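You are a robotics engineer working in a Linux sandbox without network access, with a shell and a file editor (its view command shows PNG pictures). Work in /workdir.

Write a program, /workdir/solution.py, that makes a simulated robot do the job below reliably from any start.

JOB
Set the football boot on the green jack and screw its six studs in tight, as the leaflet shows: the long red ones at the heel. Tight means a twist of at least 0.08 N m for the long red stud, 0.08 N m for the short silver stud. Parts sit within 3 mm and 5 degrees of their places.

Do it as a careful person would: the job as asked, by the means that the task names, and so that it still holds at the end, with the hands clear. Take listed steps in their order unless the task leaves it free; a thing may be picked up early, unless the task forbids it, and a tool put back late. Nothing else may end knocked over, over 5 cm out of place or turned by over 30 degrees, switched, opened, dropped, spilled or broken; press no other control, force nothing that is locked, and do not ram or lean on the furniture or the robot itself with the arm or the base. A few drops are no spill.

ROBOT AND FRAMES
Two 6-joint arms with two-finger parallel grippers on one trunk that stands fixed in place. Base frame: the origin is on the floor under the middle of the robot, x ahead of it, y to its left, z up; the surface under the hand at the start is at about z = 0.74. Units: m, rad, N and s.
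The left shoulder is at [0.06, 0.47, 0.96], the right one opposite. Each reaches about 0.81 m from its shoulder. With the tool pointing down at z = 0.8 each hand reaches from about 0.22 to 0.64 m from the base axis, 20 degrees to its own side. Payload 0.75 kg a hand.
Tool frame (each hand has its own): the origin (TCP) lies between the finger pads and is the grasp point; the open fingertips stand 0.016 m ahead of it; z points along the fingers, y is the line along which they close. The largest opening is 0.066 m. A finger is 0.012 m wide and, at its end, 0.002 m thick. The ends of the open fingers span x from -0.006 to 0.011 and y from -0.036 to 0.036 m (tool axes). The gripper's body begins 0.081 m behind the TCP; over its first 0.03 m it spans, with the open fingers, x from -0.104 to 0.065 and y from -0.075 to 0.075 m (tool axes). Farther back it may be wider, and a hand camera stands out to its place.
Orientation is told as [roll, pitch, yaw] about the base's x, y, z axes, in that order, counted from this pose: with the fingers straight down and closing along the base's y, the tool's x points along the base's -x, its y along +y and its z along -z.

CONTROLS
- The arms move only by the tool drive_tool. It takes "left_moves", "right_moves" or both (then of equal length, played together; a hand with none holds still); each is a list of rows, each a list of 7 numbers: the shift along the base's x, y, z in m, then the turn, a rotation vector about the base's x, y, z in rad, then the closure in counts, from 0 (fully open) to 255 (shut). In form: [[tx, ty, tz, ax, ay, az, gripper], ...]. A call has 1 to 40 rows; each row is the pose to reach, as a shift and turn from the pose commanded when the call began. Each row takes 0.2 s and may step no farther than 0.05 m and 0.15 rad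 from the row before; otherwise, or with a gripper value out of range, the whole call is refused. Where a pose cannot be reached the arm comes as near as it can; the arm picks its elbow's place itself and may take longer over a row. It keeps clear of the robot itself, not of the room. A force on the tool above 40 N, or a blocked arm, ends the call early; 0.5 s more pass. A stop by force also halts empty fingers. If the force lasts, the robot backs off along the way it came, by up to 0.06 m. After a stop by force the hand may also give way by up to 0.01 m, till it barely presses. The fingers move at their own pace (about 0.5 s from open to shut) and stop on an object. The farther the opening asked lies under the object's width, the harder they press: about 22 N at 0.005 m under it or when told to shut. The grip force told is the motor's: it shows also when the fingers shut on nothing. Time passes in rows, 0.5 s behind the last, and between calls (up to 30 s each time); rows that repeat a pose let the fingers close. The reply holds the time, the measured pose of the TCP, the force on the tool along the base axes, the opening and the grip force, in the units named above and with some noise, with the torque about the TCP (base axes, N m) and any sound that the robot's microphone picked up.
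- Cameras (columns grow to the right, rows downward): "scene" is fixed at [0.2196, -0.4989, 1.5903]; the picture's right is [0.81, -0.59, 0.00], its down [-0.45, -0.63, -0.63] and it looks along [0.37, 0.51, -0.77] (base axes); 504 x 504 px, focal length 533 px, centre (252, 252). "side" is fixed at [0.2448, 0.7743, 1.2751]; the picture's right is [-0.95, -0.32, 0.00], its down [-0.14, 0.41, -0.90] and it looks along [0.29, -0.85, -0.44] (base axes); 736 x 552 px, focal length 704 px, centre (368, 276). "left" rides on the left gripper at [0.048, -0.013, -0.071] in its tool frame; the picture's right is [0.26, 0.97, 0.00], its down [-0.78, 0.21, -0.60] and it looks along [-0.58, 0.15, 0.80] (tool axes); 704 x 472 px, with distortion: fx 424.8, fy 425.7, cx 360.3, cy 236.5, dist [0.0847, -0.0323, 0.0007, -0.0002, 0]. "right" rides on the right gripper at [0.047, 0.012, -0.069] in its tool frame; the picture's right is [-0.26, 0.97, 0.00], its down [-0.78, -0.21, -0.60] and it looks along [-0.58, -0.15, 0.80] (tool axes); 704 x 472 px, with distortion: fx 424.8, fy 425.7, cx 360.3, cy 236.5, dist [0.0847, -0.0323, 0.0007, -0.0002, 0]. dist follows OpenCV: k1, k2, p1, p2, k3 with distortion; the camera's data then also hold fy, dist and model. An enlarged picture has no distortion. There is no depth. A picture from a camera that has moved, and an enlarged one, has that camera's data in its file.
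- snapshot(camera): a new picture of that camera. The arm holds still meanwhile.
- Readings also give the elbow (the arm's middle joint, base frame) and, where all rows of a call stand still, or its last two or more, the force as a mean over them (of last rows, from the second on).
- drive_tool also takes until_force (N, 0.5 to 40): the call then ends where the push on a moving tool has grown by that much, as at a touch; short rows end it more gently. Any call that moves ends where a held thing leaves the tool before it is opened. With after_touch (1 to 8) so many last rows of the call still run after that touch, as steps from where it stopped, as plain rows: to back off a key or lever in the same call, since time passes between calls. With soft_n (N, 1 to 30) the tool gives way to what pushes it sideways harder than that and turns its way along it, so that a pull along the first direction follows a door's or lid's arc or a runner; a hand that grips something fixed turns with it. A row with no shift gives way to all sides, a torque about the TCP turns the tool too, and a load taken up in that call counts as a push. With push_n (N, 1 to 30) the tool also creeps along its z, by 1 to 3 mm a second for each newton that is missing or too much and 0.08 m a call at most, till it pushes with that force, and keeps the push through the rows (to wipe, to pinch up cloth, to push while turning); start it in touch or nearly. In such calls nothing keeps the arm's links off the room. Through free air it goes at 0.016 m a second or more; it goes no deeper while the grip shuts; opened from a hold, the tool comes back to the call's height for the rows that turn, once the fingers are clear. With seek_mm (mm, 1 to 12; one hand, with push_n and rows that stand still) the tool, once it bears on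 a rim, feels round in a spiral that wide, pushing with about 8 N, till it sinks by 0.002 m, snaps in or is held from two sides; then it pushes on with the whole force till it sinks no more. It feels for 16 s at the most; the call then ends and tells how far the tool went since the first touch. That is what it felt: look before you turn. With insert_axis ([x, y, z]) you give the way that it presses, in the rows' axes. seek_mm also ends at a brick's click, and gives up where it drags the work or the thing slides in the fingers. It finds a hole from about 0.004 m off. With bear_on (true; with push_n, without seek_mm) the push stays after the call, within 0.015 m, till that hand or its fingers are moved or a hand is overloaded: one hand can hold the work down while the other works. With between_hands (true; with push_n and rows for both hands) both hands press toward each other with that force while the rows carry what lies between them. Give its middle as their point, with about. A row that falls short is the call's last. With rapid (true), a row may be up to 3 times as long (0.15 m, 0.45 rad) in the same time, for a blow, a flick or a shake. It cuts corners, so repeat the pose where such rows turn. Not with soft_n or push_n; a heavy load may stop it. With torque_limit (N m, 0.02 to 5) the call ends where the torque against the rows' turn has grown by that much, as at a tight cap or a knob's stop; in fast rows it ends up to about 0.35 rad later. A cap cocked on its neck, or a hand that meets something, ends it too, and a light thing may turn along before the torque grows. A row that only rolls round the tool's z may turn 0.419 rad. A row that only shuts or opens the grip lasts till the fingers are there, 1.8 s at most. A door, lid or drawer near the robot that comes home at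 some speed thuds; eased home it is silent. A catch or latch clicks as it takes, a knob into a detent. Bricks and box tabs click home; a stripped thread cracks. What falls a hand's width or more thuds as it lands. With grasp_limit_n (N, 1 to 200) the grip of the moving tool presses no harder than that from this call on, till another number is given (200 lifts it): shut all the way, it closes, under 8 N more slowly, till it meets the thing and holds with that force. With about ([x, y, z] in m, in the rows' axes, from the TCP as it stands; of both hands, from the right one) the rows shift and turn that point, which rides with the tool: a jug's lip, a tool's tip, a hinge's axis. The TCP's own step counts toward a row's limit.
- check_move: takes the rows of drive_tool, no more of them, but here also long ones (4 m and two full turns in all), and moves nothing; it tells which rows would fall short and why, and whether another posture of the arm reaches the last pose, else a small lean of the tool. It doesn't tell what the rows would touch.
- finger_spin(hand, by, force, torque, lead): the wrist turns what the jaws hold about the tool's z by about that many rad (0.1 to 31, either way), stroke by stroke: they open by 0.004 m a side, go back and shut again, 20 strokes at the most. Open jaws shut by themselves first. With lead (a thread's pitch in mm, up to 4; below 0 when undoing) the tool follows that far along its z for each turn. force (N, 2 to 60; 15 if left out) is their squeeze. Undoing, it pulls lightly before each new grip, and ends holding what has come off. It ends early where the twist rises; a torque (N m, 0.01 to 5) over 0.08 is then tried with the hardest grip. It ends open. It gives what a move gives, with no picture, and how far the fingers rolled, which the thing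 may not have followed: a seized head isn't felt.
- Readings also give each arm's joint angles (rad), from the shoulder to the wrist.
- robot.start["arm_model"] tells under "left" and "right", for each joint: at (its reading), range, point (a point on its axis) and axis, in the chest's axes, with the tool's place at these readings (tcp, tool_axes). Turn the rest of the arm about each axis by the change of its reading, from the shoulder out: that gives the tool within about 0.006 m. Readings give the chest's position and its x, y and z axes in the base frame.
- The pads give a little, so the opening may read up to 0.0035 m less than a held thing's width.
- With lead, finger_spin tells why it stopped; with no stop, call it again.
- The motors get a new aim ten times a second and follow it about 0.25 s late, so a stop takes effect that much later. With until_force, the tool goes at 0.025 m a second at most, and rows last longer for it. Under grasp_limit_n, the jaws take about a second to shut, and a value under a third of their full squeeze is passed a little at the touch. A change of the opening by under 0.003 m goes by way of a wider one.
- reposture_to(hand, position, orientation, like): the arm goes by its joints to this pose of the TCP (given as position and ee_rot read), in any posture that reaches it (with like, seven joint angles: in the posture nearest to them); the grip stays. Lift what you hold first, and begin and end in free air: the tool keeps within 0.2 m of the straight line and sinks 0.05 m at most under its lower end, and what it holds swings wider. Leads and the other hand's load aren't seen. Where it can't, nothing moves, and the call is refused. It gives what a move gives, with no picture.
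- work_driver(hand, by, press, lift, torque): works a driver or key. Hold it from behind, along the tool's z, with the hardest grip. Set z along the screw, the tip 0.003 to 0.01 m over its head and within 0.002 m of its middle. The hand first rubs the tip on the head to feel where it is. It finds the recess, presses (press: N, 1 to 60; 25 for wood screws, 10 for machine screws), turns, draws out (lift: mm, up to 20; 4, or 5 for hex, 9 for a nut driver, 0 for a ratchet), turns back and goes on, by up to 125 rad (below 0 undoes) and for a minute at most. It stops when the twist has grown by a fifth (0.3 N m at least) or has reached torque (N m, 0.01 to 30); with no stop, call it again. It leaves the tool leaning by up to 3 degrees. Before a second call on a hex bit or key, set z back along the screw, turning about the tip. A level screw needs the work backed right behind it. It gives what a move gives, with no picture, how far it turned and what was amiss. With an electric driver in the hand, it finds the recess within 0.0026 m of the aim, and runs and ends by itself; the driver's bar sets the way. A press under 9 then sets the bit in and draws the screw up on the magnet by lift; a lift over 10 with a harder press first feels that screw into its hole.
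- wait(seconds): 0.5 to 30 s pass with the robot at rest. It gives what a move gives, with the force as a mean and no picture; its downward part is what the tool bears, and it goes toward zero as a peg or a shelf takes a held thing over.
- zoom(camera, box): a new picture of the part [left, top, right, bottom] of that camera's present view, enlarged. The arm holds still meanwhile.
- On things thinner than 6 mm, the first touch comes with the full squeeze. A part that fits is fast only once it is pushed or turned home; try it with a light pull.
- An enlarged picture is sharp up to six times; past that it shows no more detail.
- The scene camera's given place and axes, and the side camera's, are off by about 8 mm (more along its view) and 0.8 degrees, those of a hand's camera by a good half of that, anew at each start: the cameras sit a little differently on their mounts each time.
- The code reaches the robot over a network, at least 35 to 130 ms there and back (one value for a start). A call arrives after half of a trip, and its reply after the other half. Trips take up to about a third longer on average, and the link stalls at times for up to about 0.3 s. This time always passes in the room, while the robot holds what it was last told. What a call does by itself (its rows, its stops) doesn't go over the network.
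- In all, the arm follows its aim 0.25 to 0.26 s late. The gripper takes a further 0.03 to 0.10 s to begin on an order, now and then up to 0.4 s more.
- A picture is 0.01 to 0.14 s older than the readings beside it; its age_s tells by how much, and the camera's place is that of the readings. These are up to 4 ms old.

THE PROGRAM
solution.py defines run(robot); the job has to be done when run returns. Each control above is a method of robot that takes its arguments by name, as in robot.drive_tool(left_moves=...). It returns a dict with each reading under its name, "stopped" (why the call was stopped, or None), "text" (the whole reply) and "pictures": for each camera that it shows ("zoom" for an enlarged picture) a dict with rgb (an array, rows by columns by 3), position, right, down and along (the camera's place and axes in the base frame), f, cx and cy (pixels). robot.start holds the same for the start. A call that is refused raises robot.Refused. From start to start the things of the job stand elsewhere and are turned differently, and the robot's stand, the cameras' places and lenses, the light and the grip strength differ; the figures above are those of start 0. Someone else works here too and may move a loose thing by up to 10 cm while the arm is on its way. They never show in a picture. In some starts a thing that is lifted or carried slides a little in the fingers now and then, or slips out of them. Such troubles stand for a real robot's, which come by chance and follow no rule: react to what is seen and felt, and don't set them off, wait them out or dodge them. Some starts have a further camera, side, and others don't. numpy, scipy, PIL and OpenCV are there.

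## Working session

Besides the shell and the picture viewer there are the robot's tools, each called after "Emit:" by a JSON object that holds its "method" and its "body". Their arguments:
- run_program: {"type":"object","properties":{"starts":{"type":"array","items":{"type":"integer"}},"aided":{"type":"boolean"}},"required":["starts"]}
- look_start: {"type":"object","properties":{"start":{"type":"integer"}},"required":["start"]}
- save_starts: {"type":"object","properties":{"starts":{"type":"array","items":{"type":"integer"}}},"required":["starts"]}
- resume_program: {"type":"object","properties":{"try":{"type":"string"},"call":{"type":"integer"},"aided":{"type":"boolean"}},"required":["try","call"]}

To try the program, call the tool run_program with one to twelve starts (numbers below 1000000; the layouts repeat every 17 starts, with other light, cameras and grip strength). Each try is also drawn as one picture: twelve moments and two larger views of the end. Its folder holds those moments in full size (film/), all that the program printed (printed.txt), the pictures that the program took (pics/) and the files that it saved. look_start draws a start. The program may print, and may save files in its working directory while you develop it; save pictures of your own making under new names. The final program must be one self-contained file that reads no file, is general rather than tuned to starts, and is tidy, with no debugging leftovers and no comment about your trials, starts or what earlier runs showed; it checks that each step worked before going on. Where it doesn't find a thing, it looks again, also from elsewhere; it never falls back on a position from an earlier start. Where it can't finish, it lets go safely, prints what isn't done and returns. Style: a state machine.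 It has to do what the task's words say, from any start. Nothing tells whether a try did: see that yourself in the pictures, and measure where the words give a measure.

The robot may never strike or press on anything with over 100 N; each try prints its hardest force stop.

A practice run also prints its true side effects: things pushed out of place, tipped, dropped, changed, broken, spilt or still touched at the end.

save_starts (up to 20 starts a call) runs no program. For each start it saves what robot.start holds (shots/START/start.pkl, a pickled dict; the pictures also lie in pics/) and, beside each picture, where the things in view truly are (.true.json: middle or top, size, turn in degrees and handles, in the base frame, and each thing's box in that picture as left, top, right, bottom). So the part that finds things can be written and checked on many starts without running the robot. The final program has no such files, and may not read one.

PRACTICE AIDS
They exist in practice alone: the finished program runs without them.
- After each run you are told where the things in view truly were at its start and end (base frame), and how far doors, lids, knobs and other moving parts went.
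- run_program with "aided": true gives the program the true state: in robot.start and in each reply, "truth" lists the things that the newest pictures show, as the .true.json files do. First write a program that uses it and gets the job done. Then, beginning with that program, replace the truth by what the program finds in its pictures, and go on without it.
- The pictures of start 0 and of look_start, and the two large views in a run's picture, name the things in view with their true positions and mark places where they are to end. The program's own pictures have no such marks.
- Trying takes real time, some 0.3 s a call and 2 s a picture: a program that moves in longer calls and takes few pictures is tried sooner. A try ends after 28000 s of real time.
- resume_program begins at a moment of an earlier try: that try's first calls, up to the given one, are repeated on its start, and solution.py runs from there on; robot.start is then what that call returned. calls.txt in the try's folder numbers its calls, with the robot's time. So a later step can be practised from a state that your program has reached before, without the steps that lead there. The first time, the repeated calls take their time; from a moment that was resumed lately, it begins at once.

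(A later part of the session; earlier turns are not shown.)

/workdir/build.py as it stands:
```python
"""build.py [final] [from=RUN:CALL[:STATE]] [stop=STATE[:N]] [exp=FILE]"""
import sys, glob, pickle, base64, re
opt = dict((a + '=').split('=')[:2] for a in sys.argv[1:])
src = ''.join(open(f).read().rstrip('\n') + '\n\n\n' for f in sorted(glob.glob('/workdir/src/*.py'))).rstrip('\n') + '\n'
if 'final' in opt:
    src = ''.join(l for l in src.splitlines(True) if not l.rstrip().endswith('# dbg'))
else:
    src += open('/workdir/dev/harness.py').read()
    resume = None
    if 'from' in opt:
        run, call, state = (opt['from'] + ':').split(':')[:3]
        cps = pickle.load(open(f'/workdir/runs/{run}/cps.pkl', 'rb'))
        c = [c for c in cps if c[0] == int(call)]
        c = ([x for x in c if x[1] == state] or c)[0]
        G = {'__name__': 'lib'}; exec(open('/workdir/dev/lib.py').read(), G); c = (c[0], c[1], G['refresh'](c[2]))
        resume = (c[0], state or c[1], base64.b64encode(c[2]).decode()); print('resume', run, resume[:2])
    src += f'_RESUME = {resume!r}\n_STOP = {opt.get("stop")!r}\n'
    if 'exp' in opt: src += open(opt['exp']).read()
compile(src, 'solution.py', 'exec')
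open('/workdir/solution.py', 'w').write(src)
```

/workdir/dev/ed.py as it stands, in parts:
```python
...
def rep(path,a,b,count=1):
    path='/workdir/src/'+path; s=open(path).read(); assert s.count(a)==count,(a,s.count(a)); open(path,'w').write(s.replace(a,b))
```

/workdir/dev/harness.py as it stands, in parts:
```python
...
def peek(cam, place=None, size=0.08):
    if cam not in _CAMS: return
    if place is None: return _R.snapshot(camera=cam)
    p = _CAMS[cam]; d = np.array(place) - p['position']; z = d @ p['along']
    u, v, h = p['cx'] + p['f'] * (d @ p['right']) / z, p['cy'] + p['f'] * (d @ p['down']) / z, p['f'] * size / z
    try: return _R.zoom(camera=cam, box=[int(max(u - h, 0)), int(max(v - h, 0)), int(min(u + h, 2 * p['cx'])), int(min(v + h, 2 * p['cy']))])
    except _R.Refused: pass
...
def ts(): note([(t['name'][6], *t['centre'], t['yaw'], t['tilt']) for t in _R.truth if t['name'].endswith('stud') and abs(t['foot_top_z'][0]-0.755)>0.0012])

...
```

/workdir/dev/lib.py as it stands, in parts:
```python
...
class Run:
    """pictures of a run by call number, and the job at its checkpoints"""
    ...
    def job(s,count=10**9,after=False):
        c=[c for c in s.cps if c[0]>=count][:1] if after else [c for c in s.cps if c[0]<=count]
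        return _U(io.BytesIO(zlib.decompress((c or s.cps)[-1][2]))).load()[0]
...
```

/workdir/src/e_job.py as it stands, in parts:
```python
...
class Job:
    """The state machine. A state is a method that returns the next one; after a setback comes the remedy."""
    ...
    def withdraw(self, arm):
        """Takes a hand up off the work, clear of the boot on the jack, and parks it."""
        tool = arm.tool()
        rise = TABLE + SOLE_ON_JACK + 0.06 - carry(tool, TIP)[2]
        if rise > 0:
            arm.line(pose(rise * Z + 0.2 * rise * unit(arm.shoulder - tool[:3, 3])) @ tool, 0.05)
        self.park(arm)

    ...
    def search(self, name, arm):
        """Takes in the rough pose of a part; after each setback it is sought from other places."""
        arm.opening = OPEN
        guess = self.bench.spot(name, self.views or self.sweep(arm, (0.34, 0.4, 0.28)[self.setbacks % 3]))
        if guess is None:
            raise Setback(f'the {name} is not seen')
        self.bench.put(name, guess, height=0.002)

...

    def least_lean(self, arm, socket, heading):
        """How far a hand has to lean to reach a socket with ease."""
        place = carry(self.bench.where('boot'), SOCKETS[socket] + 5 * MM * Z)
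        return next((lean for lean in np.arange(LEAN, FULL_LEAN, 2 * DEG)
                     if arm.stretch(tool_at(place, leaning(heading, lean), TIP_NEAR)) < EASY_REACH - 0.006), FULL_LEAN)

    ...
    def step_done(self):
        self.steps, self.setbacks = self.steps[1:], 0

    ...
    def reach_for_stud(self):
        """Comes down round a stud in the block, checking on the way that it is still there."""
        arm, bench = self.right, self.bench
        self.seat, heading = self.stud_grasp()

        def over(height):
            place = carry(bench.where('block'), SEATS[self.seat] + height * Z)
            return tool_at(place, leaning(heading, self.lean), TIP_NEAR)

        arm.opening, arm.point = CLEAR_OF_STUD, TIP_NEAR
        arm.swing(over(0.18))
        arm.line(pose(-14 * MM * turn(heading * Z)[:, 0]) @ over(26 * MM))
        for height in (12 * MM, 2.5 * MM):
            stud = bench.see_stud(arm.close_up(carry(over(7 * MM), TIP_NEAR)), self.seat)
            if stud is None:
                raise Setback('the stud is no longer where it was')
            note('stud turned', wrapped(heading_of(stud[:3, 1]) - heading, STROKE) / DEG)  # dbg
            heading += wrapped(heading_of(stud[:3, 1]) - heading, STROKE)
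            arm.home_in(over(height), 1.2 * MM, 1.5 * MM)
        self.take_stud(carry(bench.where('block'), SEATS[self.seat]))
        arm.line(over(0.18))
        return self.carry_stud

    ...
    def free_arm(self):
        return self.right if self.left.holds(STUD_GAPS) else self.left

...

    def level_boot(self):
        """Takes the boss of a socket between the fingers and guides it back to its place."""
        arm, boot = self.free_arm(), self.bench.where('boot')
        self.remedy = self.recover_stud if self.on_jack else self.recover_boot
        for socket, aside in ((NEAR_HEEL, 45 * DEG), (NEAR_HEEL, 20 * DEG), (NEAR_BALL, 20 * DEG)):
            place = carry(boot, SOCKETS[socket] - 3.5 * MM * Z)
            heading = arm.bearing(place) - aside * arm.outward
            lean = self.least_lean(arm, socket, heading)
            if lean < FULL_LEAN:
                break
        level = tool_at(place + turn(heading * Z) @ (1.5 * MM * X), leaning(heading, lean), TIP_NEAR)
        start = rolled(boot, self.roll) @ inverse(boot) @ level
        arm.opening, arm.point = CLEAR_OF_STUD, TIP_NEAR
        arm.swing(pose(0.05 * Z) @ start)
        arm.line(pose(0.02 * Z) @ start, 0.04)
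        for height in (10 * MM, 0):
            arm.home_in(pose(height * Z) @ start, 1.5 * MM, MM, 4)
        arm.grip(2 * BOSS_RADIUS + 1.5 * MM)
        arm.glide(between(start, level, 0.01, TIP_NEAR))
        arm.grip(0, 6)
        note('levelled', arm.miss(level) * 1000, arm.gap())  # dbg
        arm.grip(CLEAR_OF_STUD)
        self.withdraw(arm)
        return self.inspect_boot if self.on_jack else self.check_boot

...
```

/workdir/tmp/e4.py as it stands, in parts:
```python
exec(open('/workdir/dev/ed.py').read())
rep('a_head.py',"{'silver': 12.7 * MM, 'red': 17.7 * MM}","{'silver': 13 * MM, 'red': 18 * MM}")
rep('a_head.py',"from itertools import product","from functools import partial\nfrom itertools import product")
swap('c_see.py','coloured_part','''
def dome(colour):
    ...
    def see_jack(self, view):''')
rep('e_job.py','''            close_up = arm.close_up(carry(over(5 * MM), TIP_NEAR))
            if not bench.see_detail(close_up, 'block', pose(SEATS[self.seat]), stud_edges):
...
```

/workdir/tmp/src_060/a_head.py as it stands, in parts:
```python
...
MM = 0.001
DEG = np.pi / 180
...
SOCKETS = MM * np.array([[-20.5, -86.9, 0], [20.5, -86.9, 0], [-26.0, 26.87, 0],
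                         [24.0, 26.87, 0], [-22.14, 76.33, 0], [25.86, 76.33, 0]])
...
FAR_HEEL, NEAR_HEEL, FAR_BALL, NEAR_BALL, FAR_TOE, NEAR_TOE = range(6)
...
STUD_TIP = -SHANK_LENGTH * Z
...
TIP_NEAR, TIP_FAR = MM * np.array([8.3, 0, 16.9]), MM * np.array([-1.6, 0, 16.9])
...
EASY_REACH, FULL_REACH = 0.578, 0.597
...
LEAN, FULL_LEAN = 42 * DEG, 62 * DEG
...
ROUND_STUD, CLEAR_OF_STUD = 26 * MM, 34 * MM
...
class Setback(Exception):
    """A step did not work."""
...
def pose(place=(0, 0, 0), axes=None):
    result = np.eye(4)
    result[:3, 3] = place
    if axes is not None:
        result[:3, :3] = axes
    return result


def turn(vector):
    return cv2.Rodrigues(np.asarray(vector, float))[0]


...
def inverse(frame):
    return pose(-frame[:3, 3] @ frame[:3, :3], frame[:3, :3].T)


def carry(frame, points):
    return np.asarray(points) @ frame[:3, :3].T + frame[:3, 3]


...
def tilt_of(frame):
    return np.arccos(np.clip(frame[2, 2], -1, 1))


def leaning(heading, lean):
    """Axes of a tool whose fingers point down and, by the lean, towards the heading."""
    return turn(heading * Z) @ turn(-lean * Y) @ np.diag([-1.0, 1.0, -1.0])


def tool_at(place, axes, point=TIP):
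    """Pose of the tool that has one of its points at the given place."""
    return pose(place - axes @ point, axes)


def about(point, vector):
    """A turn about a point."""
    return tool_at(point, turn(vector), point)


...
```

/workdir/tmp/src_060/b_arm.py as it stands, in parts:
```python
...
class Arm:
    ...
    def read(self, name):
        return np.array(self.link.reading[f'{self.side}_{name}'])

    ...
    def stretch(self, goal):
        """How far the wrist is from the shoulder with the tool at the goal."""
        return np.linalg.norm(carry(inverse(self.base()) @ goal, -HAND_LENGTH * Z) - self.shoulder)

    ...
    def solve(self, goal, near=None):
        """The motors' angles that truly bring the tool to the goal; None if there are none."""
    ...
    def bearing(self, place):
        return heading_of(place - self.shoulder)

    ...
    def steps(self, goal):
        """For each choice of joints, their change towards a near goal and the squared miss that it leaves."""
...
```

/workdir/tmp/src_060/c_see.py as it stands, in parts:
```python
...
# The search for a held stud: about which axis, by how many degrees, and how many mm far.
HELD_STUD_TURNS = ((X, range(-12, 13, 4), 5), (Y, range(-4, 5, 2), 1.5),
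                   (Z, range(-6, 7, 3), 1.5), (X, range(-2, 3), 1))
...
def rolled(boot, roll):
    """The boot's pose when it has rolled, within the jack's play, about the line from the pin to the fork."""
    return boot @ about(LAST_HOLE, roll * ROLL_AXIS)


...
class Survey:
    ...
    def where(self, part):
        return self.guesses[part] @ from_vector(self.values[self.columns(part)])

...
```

```bash
cd /workdir && cat > tmp/e.py <<'E'
exec(open('/workdir/dev/ed.py').read())
rep('e_job.py',"def least_lean(self, arm, socket, heading):","def least_lean(self, arm, socket, heading, roll=0.0):")
rep('e_job.py',"place = carry(self.bench.where('boot'), SOCKETS[socket] + 5 * MM * Z)","place = carry(rolled(self.bench.where('boot'), roll), SOCKETS[socket] + 5 * MM * Z)")
rep('e_job.py',"            lean = self.least_lean(arm, socket, heading)\n","            lean = max(self.least_lean(arm, socket, heading, roll) for roll in (0, self.roll))\n")
rep('c_see.py',"((X, range(-12, 13, 4), 5),","((X, range(-20, 21, 4), 6),")
E
python tmp/e.py
cat > tmp/lv.py <<'E'
exec(open('/workdir/dev/lib.py').read())
for name in ('062_start328496','062_start243215'):
    R=Run(name); job=R.job(400); arm=job.left; boot=job.bench.where('boot')
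    for roll in (6,2,-2,-3.5,-5,-6,-8):
        for socket, aside in ((NEAR_HEEL, 45 * DEG), (NEAR_HEEL, 20 * DEG), (NEAR_BALL, 20 * DEG)):
            place = carry(boot, SOCKETS[socket] - 3.5 * MM * Z)
            heading = arm.bearing(place) - aside * arm.outward
            lean = max(job.least_lean(arm, socket, heading,r) for r in (0,roll*DEG))
            if lean < FULL_LEAN: break
        level = tool_at(place + turn(heading * Z) @ (1.5 * MM * X), leaning(heading, lean), TIP_NEAR)
        start = rolled(boot, roll*DEG) @ inverse(boot) @ level
        print(name,' | r%.1f s%d a%.0f l%.0f: %.0f %.0f %.0f %s'%(roll,socket,aside/DEG,lean/DEG,*[1000*arm.stretch(pose(h*Z)@start) for h in (0,.02,.05)],[None if arm.solve(g) is None else round(float(arm.solve(g)[4]),2) for g in (pose(.05*Z)@start,level)]))
E
python tmp/lv.py
cat > tmp/x_tilt.py <<'E'

_TILT={FAR_BALL:6,FAR_TOE:10,NEAR_BALL:14,NEAR_TOE:-8,NEAR_HEEL:8}
def _plan(self):
    r,l=self.right,self.left
    self.steps=[s for k in (FAR_BALL,FAR_TOE,NEAR_TOE,NEAR_BALL) for s in ((r,'silver',k),(r,k,k))]
    self.steps=self.steps[:4]+[(r,'red',NEAR_HEEL),(l,NEAR_HEEL,NEAR_HEEL)]+self.steps[4:]
    return self.begin_step
Job.plan_studs=_plan; _plan.__name__='plan_studs'
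_so=Job.stud_over
def _stud_over(self,height):
    self.arm.point, place = carry(self.in_hand, STUD_TIP), self.socket()[:3, 3] + height * Z
    upright = tool_at(place, turn((self.heading + np.pi / 2) * Z), STUD_TIP) @ inverse(self.in_hand)
    return about(place, (np.pi - tilt_of(upright)-self.lean) * upright[:3, 1]) @ upright
Job.stud_over=_stud_over
_rs=Job.reach_for_stud
def reach_for_stud(self):
    lean=self.lean; self.lean+=_TILT[self.target]*DEG
    try: return _rs(self)
    finally: self.lean=lean
Job.reach_for_stud=reach_for_stud
_ls=Job.leave_stud
def leave_stud(self):
    ts(); r=_ls(self); peek('scene'); ts(); return r
Job.leave_stud=leave_stud
_ss=Job.screw_stud
def screw_stud(self):
    _ss(self); ts(); self.step_done(); self.withdraw(self.arm); return self.inspect_boot
Job.screw_stud=screw_stud
Job.PATIENCE=3
E
python build.py exp=tmp/x_tilt.py; tail -8 dev/harness.py | cut -c1-260
```

```text
062_start328496  | r6.0 s1 a45 l42: 531 535 542 [0.92, 1.02]
062_start328496  | r2.0 s1 a45 l42: 549 553 560 [1.06, 1.02]
062_start328496  | r-2.0 s1 a45 l42: 568 572 579 [1.21, 1.02]
062_start328496  | r-3.5 s1 a45 l42: 576 580 587 [1.27, 1.02]
062_start328496  | r-5.0 s1 a45 l42: 583 587 594 [1.34, 1.02]
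062_start328496  | r-6.0 s1 a45 l42: 588 592 599 [None, 1.02]
062_start328496  | r-8.0 s1 a45 l44: 594 597 604 [None, 1.0]
062_start243215  | r6.0 s1 a45 l42: 521 525 532 [0.9, 0.99]
062_start243215  | r2.0 s1 a45 l42: 538 542 549 [1.03, 0.99]
062_start243215  | r-2.0 s1 a45 l42: 556 560 567 [1.16, 0.99]
062_start243215  | r-3.5 s1 a45 l42: 563 567 574 [1.21, 0.99]
062_start243215  | r-5.0 s1 a45 l42: 570 574 581 [1.27, 0.99]
062_start243215  | r-6.0 s1 a45 l42: 575 579 586 [1.31, 0.99]
062_start243215  | r-8.0 s1 a45 l42: 584 588 595 [1.4, 0.99]
def overlay(C,socket,P):
    ims=[]
    for c in C:
        im=c.view.rgb.astype(np.uint8)[...,::-1].copy()
        for e,F,col in ((socket_edges,socket,(0,0,255)),(stud_edges,P,(0,255,0))):
            if F is not None:
                for q in c.pixels(carry(F,e(carry(inverse(F),c.camera[:3,3])))).mean(1): cv2.circle(im,tuple(q.astype(int).tolist()),1,col,-1)
        cv2.imwrite('ov_%04d_%s.jpg'%(_R.count,c.view.arm.side),im[::-1,::-1][:,100:600])
```

Emit:
{"method": "run_program", "body": {"starts": [0,2,6,43], "aided": true}}

```text
start 0: the program ran to its end; ended at 1156 s after 486 calls; force stops 0; side effects: none; picture: runs/063_start0/film.png
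truly, at the start (base frame, m): football boot middle [0.568, 0.277, 0.816], turned -147.0 degrees; long red stud middle [0.53, -0.338, 0.767], turned -119.0 degrees; long red stud middle [0.622, -0.274, 0.767], turned -119.0 degrees; short silver stud middle [0.579, -0.25, 0.764], turned -119.0 degrees; short silver stud middle [0.554, -0.294, 0.764], turned -119.0 degrees; short silver stud middle [0.598, -0.318, 0.764], turned -119.0 degrees; short silver stud middle [0.574, -0.362, 0.764], turned -119.0 degrees; stud block middle [0.576, -0.306, 0.75], turned -119.0 degrees; carrying board middle [0.568, 0.277, 0.787], turned -147.0 degrees
truly, at the end (base frame, m): football boot middle [0.559, -0.02, 0.844], turned 180.0 degrees; long red stud middle [0.529, -0.339, 0.767], turned -118.0 degrees; long red stud middle [0.54, 0.067, 0.907], turned -42.0 degrees; short silver stud middle [0.533, -0.097, 0.904], turned -82.0 degrees; short silver stud middle [0.536, -0.047, 0.905], turned -18.0 degrees; short silver stud middle [0.581, -0.097, 0.904], turned -84.0 degrees; short silver stud middle [0.586, -0.047, 0.905], turned -81.0 degrees; stud block middle [0.574, -0.306, 0.75], turned -118.0 degrees; carrying board middle [0.568, 0.277, 0.787], turned -147.0 degrees
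reach_for_stud: the right hand cannot reach [ 0.53 -0.3   0.79]
Not done: no tight stud at the far heel; no tight stud at the near heel; no tight stud at the far ball; no tight stud at the near ball; no tight stud at the far toe; no tight stud at the near toe.

start 2: the program ran to its end; ended at 1092 s after 478 calls; force stops 0; side effects: none; picture: runs/063_start2/film.png
truly, at the start (base frame, m): football boot middle [0.444, 0.176, 0.816], turned 165.0 degrees; long red stud middle [0.5, -0.333, 0.767], turned -65.0 degrees; long red stud middle [0.503, -0.221, 0.767], turned -65.0 degrees; short silver stud middle [0.458, -0.242, 0.764], turned -65.0 degrees; short silver stud middle [0.479, -0.288, 0.764], turned -65.0 degrees; short silver stud middle [0.524, -0.267, 0.764], turned -65.0 degrees; short silver stud middle [0.545, -0.312, 0.764], turned -65.0 degrees; stud block middle [0.501, -0.277, 0.75], turned -65.0 degrees; carrying board middle [0.445, 0.176, 0.787], turned 165.0 degrees
truly, at the end (base frame, m): football boot middle [0.56, -0.021, 0.844], turned 180.0 degrees; long red stud middle [0.539, 0.066, 0.907], turned 20.0 degrees; long red stud middle [0.502, -0.222, 0.767], turned -65.0 degrees; short silver stud middle [0.582, -0.097, 0.905], turned -25.0 degrees; short silver stud middle [0.536, -0.048, 0.905], turned 41.0 degrees; short silver stud middle [0.534, -0.097, 0.905], turned -21.0 degrees; short silver stud middle [0.586, -0.048, 0.905], turned -21.0 degrees; stud block middle [0.5, -0.277, 0.75], turned -65.0 degrees; carrying board middle [0.445, 0.176, 0.787], turned 165.0 degrees
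Not done: no tight stud at the far heel; no tight stud at the near heel; no tight stud at the far ball; no tight stud at the near ball; no tight stud at the far toe; no tight stud at the near toe.

start 6: the program ran to its end; ended at 1184 s after 506 calls; force stops 0; side effects: none; picture: runs/063_start6/film.png
truly, at the start (base frame, m): football boot middle [0.453, 0.211, 0.816], turned 150.0 degrees; long red stud middle [0.406, -0.302, 0.767], turned -83.0 degrees; long red stud middle [0.444, -0.197, 0.767], turned -83.0 degrees; short silver stud middle [0.395, -0.203, 0.764], turned -83.0 degrees; short silver stud middle [0.4, -0.253, 0.764], turned -83.0 degrees; short silver stud middle [0.45, -0.247, 0.764], turned -83.0 degrees; short silver stud middle [0.456, -0.297, 0.764], turned -83.0 degrees; carrying board middle [0.453, 0.211, 0.787], turned 150.0 degrees; stud block middle [0.425, -0.25, 0.75], turned -83.0 degrees
truly, at the end (base frame, m): football boot middle [0.559, -0.02, 0.844], turned 180.0 degrees; long red stud middle [0.54, 0.067, 0.907], turned 20.0 degrees; long red stud middle [0.444, -0.197, 0.767], turned -83.0 degrees; short silver stud middle [0.536, -0.047, 0.904], turned -18.0 degrees; short silver stud middle [0.533, -0.096, 0.904], turned -83.0 degrees; short silver stud middle [0.581, -0.097, 0.905], turned -24.0 degrees; short silver stud middle [0.586, -0.047, 0.904], turned -22.0 degrees; stud block middle [0.425, -0.25, 0.75], turned -83.0 degrees; carrying board middle [0.453, 0.211, 0.787], turned 150.0 degrees
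Not done: no tight stud at the far heel; no tight stud at the near heel; no tight stud at the far ball; no tight stud at the near ball; no tight stud at the far toe; no tight stud at the near toe.

start 43: the program ran to its end; ended at 1098 s after 472 calls; force stops 0; side effects: none; picture: runs/063_start43/film.png
truly, at the start (base frame, m): football boot middle [0.533, 0.267, 0.816], turned 169.0 degrees; long red stud middle [0.512, -0.346, 0.767], turned -90.0 degrees; long red stud middle [0.563, -0.246, 0.767], turned -90.0 degrees; short silver stud middle [0.513, -0.246, 0.764], turned -90.0 degrees; short silver stud middle [0.512, -0.296, 0.764], turned -90.0 degrees; short silver stud middle [0.562, -0.296, 0.764], turned -90.0 degrees; short silver stud middle [0.562, -0.346, 0.764], turned -90.0 degrees; stud block middle [0.537, -0.296, 0.75], turned -90.0 degrees
truly, at the end (base frame, m): football boot middle [0.56, -0.021, 0.844], turned 180.0 degrees; long red stud middle [0.539, 0.066, 0.907], turned 20.0 degrees; long red stud middle [0.561, -0.246, 0.767], turned -90.0 degrees; short silver stud middle [0.536, -0.048, 0.905], turned -19.0 degrees; short silver stud middle [0.582, -0.097, 0.905], turned -26.0 degrees; short silver stud middle [0.534, -0.097, 0.905], turned -22.0 degrees; short silver stud middle [0.586, -0.048, 0.905], turned 38.0 degrees; stud block middle [0.536, -0.296, 0.75], turned -90.0 degrees; carrying board middle [0.534, 0.267, 0.787], turned 169.0 degrees
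Not done: no tight stud at the far heel; no tight stud at the near heel; no tight stud at the far ball; no tight stud at the near ball; no tight stud at the far toe; no tight stud at the near toe.
```

```bash
cd /workdir; python dev/sets.py 063 | cut -c1-300; grep -hE " tip \[|leave_stud|height" runs/063_start2/notes.txt | cut -c1-130
```

```text
(False, 'right', 'red', '1') 4 lean [54.0, 56.0, 58.0] descents {1: 4} arrivals {2: 3, 4: 1} max tilt 9.8
(False, 'right', 'silver', '2') 4 lean [48.0, 50.0] descents {1: 2, 3: 1, 5: 1} arrivals {0: 3, 1: 5, 3: 2} max tilt 6.2
(False, 'right', 'silver', '3') 4 lean [56.0] descents {1: 3, 3: 1} arrivals {0: 1, 1: 3, 2: 2} max tilt 13.9
(False, 'right', 'silver', '4') 4 lean [52.0] descents {1: 3, 3: 1} arrivals {0: 1, 1: 2, 3: 3} max tilt 10.1
(False, 'right', 'silver', '5') 4 lean [34.0] descents {1: 3, 3: 1} arrivals {0: 1, 1: 5} max tilt 8.2
('063_start2', (False, 'right', 'silver', '2'), [(3, (0.4), 0.7, [-0.05, -0.93, -0.35, 2.04, 5.38]), (0, (0.4), 0.7, [0.96, -1.12, 5.53, 2.0, 5.59]), (1, (0.5), 0.52, [0.07, -0.28, -0.95, 0.26, 0.84])])
('063_start2', (False, 'right', 'silver', '4'), [(1, (0.5), -0.04, [-0.05, -0.98, -0.41, 2.24, 5.58]), (0, (0.5), -0.04, [0.08, -1.0, 2.59, 2.4, 5.59]), (1, (0.6), -0.33, [0.17, -0.14, -0.9, -0.16, 0.17])])
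('063_start6', (False, 'right', 'silver', '2'), [(1, (0.5), -0.99, [-0.13, -0.91, 0.04, 1.74, 5.53]), (0, (0.5), -0.99, [0.19, -0.89, 6.49, 1.82, 5.81]), (1, (0.3), 0.47, [-0.04, -1.01, -0.3, 2.28, 5.75]), (0, (0.3), 0.47, [0.21, -0.45, 4.03, 2.47, 5.68]), (1, (0.6), 1.1, [0.1, -0.07, -0.85, -0.25, 
('063_start6', (False, 'right', 'silver', '5'), [(1, (0.2), 0.25, [0.51, 0.9, -0.3, -2.24, -5.62]), (0, (0.2), 0.25, [0.12, 0.83, 2.68, -2.18, -5.51]), (1, (0.4), 0.01, [-0.09, 0.0, -0.84, 0.02, 0.13])])
('063_start6', (False, 'right', 'silver', '3'), [(2, (0.7), -0.11, [0.35, 0.77, -0.34, -1.75, -4.93]), (0, (0.7), -0.11, [0.81, 1.0, 4.72, -2.01, -5.21]), (1, (0.4), 0.27, [0.01, 0.1, -0.75, -0.46, -0.35])])
98 186s tip [ 0.59 -0.2   8.07] tilt [2.12 5.62] in hand [5.57 0.   4.91]
104 199s tip [-0.05 -0.93 -0.35] tilt [2.04 5.38] in hand [5.48 0.84 3.89]
107 202s tip [ 0.96 -1.12  5.53] tilt [2.   5.59] in hand [5.81 0.08 4.22]
111 208s tip [ 0.07 -0.28 -0.95] tilt [0.26 0.84] in hand [5.94 0.81 4.14]
116 220s height [ 0.01 -0.17  3.98] expected 4.07 off [-0.08 -0.08]
157 321s height [ 0.   -0.03  2.67] expected 2.64 off [-1.05  0.4 ]
180 377s tip [-0.32  1.23  7.01] tilt [3.96 9.24] in hand [4.92 0.88 4.55]
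184 384s tip [-0.05 -0.98 -0.41] tilt [2.24 5.58] in hand [5.81 1.69 3.14]
187 386s tip [ 0.08 -1.    2.59] tilt [2.4  5.59] in hand [5.88 0.86 3.5 ]
191 393s tip [ 0.17 -0.14 -0.9 ] tilt [-0.16  0.17] in hand [6.11 1.46 3.25]
196 405s height [-0.   -0.11  4.  ] expected 4.07 off [-0.24 -0.16]
237 506s height [0.   0.08 2.51] expected 2.66 off [-0.48  0.81]
260 564s tip [-0.72  1.26  7.08] tilt [4.89 5.97] in hand [6.34 0.85 4.17]
265 573s tip [ 0.08 -0.15 -0.83] tilt [0.29 0.22] in hand [7.01 1.73 4.06]
267 580s ===== leave_stud
278 602s height [0.01 0.   4.17] expected 4.20 off [0.08 0.48]
319 708s height [0.04 0.02 2.84] expected 2.83 off [-0.65  0.  ]
342 764s tip [-0.25  0.77  6.9 ] tilt [-3.23 -7.57] in hand [3.77 0.42 6.66]
346 770s tip [ 0.12  0.02 -0.91] tilt [-0.45 -0.32] in hand [4.14 1.71 6.7 ]
351 782s height [-0.    0.06  4.02] expected 4.07 off [ 0.   -0.32]
392 883s height [-0.    0.06  2.6 ] expected 2.69 off [-0.97  0.32]
415 939s tip [-0.69  0.8   6.91] tilt [ 4.12 13.27] in hand [4.74 0.71 5.13]
419 946s tip [-0.32 -0.01 -1.02] tilt [1.94 0.09] in hand [4.79 1.53 5.08]
421 953s ===== leave_stud
433 978s height [ 0.11 -0.05  4.15] expected 4.20 off [-0.24 -0.16]
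473 1075s height [-0.    0.05  2.68] expected 2.82 off [-1.13  0.32]
```

```bash
cd /workdir && cat > tmp/e.py <<'E'
exec(open('/workdir/dev/ed.py').read())
rep('e_job.py',"def least_lean(self, arm, socket, heading, roll=0.0):","def least_lean(self, arm, socket, heading):")
rep('e_job.py',"place = carry(rolled(self.bench.where('boot'), roll), SOCKETS[socket] + 5 * MM * Z)","place = carry(self.bench.where('boot'), SOCKETS[socket] + 5 * MM * Z)")
s=open('/workdir/src/e_job.py').read()
a=s.index('    def level_boot(self):'); b=s.index("        arm.opening, arm.point = CLEAR_OF_STUD, TIP_NEAR",a)
s=s[:a]+'''    def boss_grasp(self, arm):
        """The tool's poses round the boss of a socket within reach: as the boot stands now, and when it is level."""
        boot, ways = self.bench.where('boot'), ((NEAR_HEEL, 45 * DEG), (NEAR_HEEL, 20 * DEG), (NEAR_BALL, 20 * DEG))
        for (socket, aside), lean in product(ways, np.arange(LEAN, FULL_LEAN - DEG, 2 * DEG)):
            place = carry(boot, SOCKETS[socket] - 3.5 * MM * Z)
            heading = arm.bearing(place) - aside * arm.outward
            level = tool_at(place + turn(heading * Z) @ (1.5 * MM * X), leaning(heading, lean), TIP_NEAR)
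            start = rolled(boot, self.roll) @ inverse(boot) @ level
            if max(arm.stretch(start), arm.stretch(level)) < EASY_REACH:
                return start, level
        raise Setback(f'the {arm.side} hand cannot reach a socket to level the boot by')

    def level_boot(self):
        """Takes the boss of a socket between the fingers and guides it back to its place."""
        arm, self.remedy = self.free_arm(), self.recover_stud if self.on_jack else self.recover_boot
        start, level = self.boss_grasp(arm)
'''+s[b:]
open('/workdir/src/e_job.py','w').write(s)
E
python tmp/e.py
cat > tmp/lv.py <<'E'
exec(open('/workdir/dev/lib.py').read())
for name in ('062_start328496','062_start243215'):
  R=Run(name); job=R.job(400); boot=job.bench.where('boot')
  for arm in (job.left,job.right):
    for roll in (8,4,-2,-3.5,-5,-6,-8):
        try: start,level=job.boss_grasp(arm) if not setattr(job,'roll',roll*DEG) else 0
        except Setback as e: print(name,roll,e); continue
        print(name,arm.side,'r%.1f y%.0f l%.0f: %.0f %.0f %.0f %s'%(roll,1000*carry(inverse(boot)@level,TIP_NEAR)[1],180-tilt_of(level)/DEG,*[1000*arm.stretch(pose(h*Z)@start) for h in (0,.02,.05)],[None if arm.solve(g) is None else round(float(arm.solve(g)[4]),2) for g in (pose(.05*Z)@start,level)]))
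E
python tmp/lv.py
```

```text
062_start328496 left r8.0 y-85 l42: 522 526 533 [0.85, 1.02]
062_start328496 left r4.0 y-85 l42: 540 544 551 [0.99, 1.02]
062_start328496 left r-2.0 y-85 l42: 568 572 579 [1.21, 1.02]
062_start328496 left r-3.5 y-85 l42: 576 580 587 [1.27, 1.02]
062_start328496 left r-5.0 y-85 l46: 575 579 585 [1.26, 0.98]
062_start328496 left r-6.0 y-85 l48: 576 579 586 [1.26, 0.96]
062_start328496 left r-8.0 y-85 l54: 575 578 583 [1.25, 0.93]
062_start328496 right r8.0 y26 l48: 560 563 569 [0.68, 0.7]
062_start328496 right r4.0 y26 l48: 568 571 577 [0.75, 0.7]
062_start328496 right r-2.0 y26 l50: 574 577 583 [0.8, 0.65]
062_start328496 right r-3.5 y26 l50: 577 580 586 [0.83, 0.65]
062_start328496 right r-5.0 y26 l52: 574 577 583 [0.79, 0.6]
062_start328496 right r-6.0 y26 l52: 576 579 585 [0.81, 0.6]
062_start328496 right r-8.0 y26 l54: 574 577 583 [0.78, 0.56]
062_start243215 left r8.0 y-85 l42: 512 516 524 [0.83, 0.99]
062_start243215 left r4.0 y-85 l42: 529 533 541 [0.96, 0.99]
062_start243215 left r-2.0 y-85 l42: 556 560 567 [1.16, 0.99]
062_start243215 left r-3.5 y-85 l42: 563 567 574 [1.21, 0.99]
062_start243215 left r-5.0 y-85 l42: 570 574 581 [1.27, 0.99]
062_start243215 left r-6.0 y-85 l42: 575 579 586 [1.31, 0.99]
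062_start243215 left r-8.0 y-85 l46: 576 580 586 [1.32, 0.95]
062_start243215 right r8.0 y-88 l52: 555 558 563 [0.59, 0.62]
062_start243215 right r4.0 y-88 l52: 565 567 573 [0.66, 0.62]
062_start243215 right r-2.0 y-88 l54: 573 576 582 [0.71, 0.57]
062_start243215 right r-3.5 y-88 l54: 577 579 585 [0.74, 0.57]
062_start243215 right r-5.0 y-88 l56: 575 577 583 [0.7, 0.53]
062_start243215 right r-6.0 y-88 l56: 577 580 585 [0.72, 0.53]
062_start243215 right r-8.0 y-88 l58: 576 579 584 [0.69, 0.5]
```

```bash
cd /workdir && python build.py final && awk 'length>120' solution.py | head; grep -n -i "dbg\|debug\|note(" solution.py | head; wc -l solution.py; cp solution.py tmp/solution_064.py; cp -r src tmp/src_064; python -c "
import ast;ast.parse(open('solution.py').read())"; python -m pyflakes solution.py 2>&1 | head
```

```text
1967 solution.py
python3.13: No module named pyflakes
```

```bash
cd /workdir && diff tmp/solution_060.py solution.py
```

```text
901c901
< HELD_STUD_TURNS = ((X, range(-12, 13, 4), 5), (Y, range(-4, 5, 2), 1.5),
---
> HELD_STUD_TURNS = ((X, range(-20, 21, 4), 6), (Y, range(-4, 5, 2), 1.5),
1286c1286
<         self.in_hand = self.stroke = self.turned = None
---
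>         self.in_hand = self.stroke = self.turned = self.felt_tight = None
1514c1514,1515
<         arm.line(rolled(boot, -self.roll_of(boot)) @ self.grasp, 0.02, free=False)
---
>         with suppress(Setback):
>             arm.line(rolled(boot, -self.roll_of(boot)) @ self.grasp, 0.02, free=False)
1693,1696c1694,1699
<         """The tool's pose that has the held stud upright, with its tip so high over the socket."""
<         self.arm.point = carry(self.in_hand, STUD_TIP)
<         stud = tool_at(self.socket()[:3, 3] + height * Z, turn((self.heading + np.pi / 2) * Z), STUD_TIP)
<         return stud @ inverse(self.in_hand)
---
>         """The tool's pose that has the held stud's tip so high over the socket, as upright as the arm can."""
>         self.arm.point, place = carry(self.in_hand, STUD_TIP), self.socket()[:3, 3] + height * Z
>         upright = tool_at(place, turn((self.heading + np.pi / 2) * Z), STUD_TIP) @ inverse(self.in_hand)
>         lean = np.pi - tilt_of(upright)
>         excess = lean - np.clip(lean, self.lean - 4 * DEG, min(self.lean + 7 * DEG, FULL_LEAN + DEG))
>         return about(place, excess * upright[:3, 1]) @ upright
1711,1712c1714,1715
<     def watch_stud(self):
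<         """Where the held stud's tip is from the socket, as both cameras see it."""
---
>     def stud_is_in(self):
>         """Measures with both cameras how the stud sits in the fingers; tells whether its tip is in the socket."""
1718,1719c1721,1722
<         self.in_hand = inverse(tool) @ stud
<         return carry(stud, STUD_TIP) - socket[:3, 3]
---
>         self.in_hand, tip = inverse(tool) @ stud, carry(stud, STUD_TIP) - socket[:3, 3]
>         return np.linalg.norm(tip[:2]) < 0.8 * MM and tip[2] < -0.45 * MM
1724d1726
<         self.watch_stud()
1725a1728,1729
>             if self.stud_is_in():
>                 return self.start_thread
1728,1731c1732,1735
<             tip = self.watch_stud()
<             if np.linalg.norm(tip[:2]) < 0.8 * MM and tip[2] < -0.45 * MM:
<                 self.withdraw(self.bench.other(arm))
<                 return self.start_thread if self.steps[1] == (arm, self.target, self.target) else self.leave_stud
---
>             with suppress(Setback):
>                 if self.stud_is_in():
>                     return self.start_thread
>             arm.line(pose(5 * MM * Z) @ arm.tool(), 0.008, free=False)
1737c1741
<         self.arm.point, self.in_hand, self.turned = TIP_NEAR, None, turned
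---
>         self.arm.point, self.in_hand, self.turned, self.remedy = TIP_NEAR, None, turned, self.recover_stud
1769c1773,1775
<         """Gives the stud its first stroke before the fingers let go of it."""
---
>         """Gives the stud its first stroke before the fingers let go, if it is upright and this hand's to turn."""
>         arm, self.remedy = self.arm, self.leave_stud
>         self.withdraw(self.bench.other(arm))
1771c1777,1779
<         self.arm.glide([about(place, -share * self.stroke * Z) @ start for share in (0, *eased(12))])
---
>         if self.steps[1] != (arm, self.target, self.target) or tilt_of(start @ self.in_hand) > DEG:
>             return self.leave_stud
>         arm.glide([about(place, -share * self.stroke * Z) @ start for share in (0, *eased(12))])
1835c1843,1844
<         That takes their squeeze times the width of a flat, about 0.2 N m.
---
>         That takes their squeeze times the width of a flat, about 0.2 N m. A stud that has just stood
>         but could not be checked is not turned again, which would roll the boot anew.
1837a1847,1849
>         if self.felt_tight == self.target:
>             self.felt_tight = None
>             return self.check_stud
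1844c1856
<                     self.heights[self.target] = 0
---
>                     self.heights[self.target], self.felt_tight = 0, self.target
1883,1887c1895,1898
<     def level_boot(self):
<         """Takes the boss of a socket between the fingers and guides it back to its place."""
<         arm, boot = self.free_arm(), self.bench.where('boot')
<         self.remedy = self.recover_stud if self.on_jack else self.recover_boot
<         for socket, aside in ((NEAR_HEEL, 45 * DEG), (NEAR_HEEL, 20 * DEG), (NEAR_BALL, 20 * DEG)):
---
>     def boss_grasp(self, arm):
>         """The tool's poses round the boss of a socket within reach: as the boot stands now, and when it is level."""
>         boot, ways = self.bench.where('boot'), ((NEAR_HEEL, 45 * DEG), (NEAR_HEEL, 20 * DEG), (NEAR_BALL, 20 * DEG))
>         for (socket, aside), lean in product(ways, np.arange(LEAN, FULL_LEAN - DEG, 2 * DEG)):
1890,1894c1901,1910
<             lean = self.least_lean(arm, socket, heading)
<             if lean < FULL_LEAN:
<                 break
<         level = tool_at(place + turn(heading * Z) @ (1.5 * MM * X), leaning(heading, lean), TIP_NEAR)
<         start = rolled(boot, self.roll) @ inverse(boot) @ level
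---
>             level = tool_at(place + turn(heading * Z) @ (1.5 * MM * X), leaning(heading, lean), TIP_NEAR)
>             start = rolled(boot, self.roll) @ inverse(boot) @ level
>             if max(arm.stretch(start), arm.stretch(level)) < EASY_REACH:
>                 return start, level
>         raise Setback(f'the {arm.side} hand cannot reach a socket to level the boot by')
> 
>     def level_boot(self):
>         """Takes the boss of a socket between the fingers and guides it back to its place."""
>         arm, self.remedy = self.free_arm(), self.recover_stud if self.on_jack else self.recover_boot
>         start, level = self.boss_grasp(arm)
1910a1927,1928
>         if self.in_hand is not None and arm.adrift and np.linalg.norm(arm.miss(self.stud_over(0))) < 0.02:
>             return self.leave_stud
```

```bash
cd /workdir; python - <<'E'
import random,os,re
used=set()
for root in ('tries','runs','.'):
    if os.path.isdir(root):
        for d in os.listdir(root):
            m=re.search(r'start(\d+)',d)
            if m: used.add(int(m.group(1)))
print(len(used))
random.seed(64)
a=[random.randrange(100,58000)*17+l for l in (5,0,1,2,3,4,6,7,5,8,9,10)]
b=[random.randrange(100,58000)*17+l for l in (5,11,12,13,14,15,16,1,5,4,8,0)]
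print(a,b,[s for s in a+b if s in used])
E
ls
```

```text
110
[532190, 140794, 703835, 684626, 451744, 599033, 766944, 20475, 228434, 301010, 786157, 897440] [706423, 896455, 853480, 226045, 780093, 914632, 868699, 729165, 165959, 90614, 961324, 465987] []
build.py
dev
pics
runs
shots
solution.py
src
start0
tmp
```

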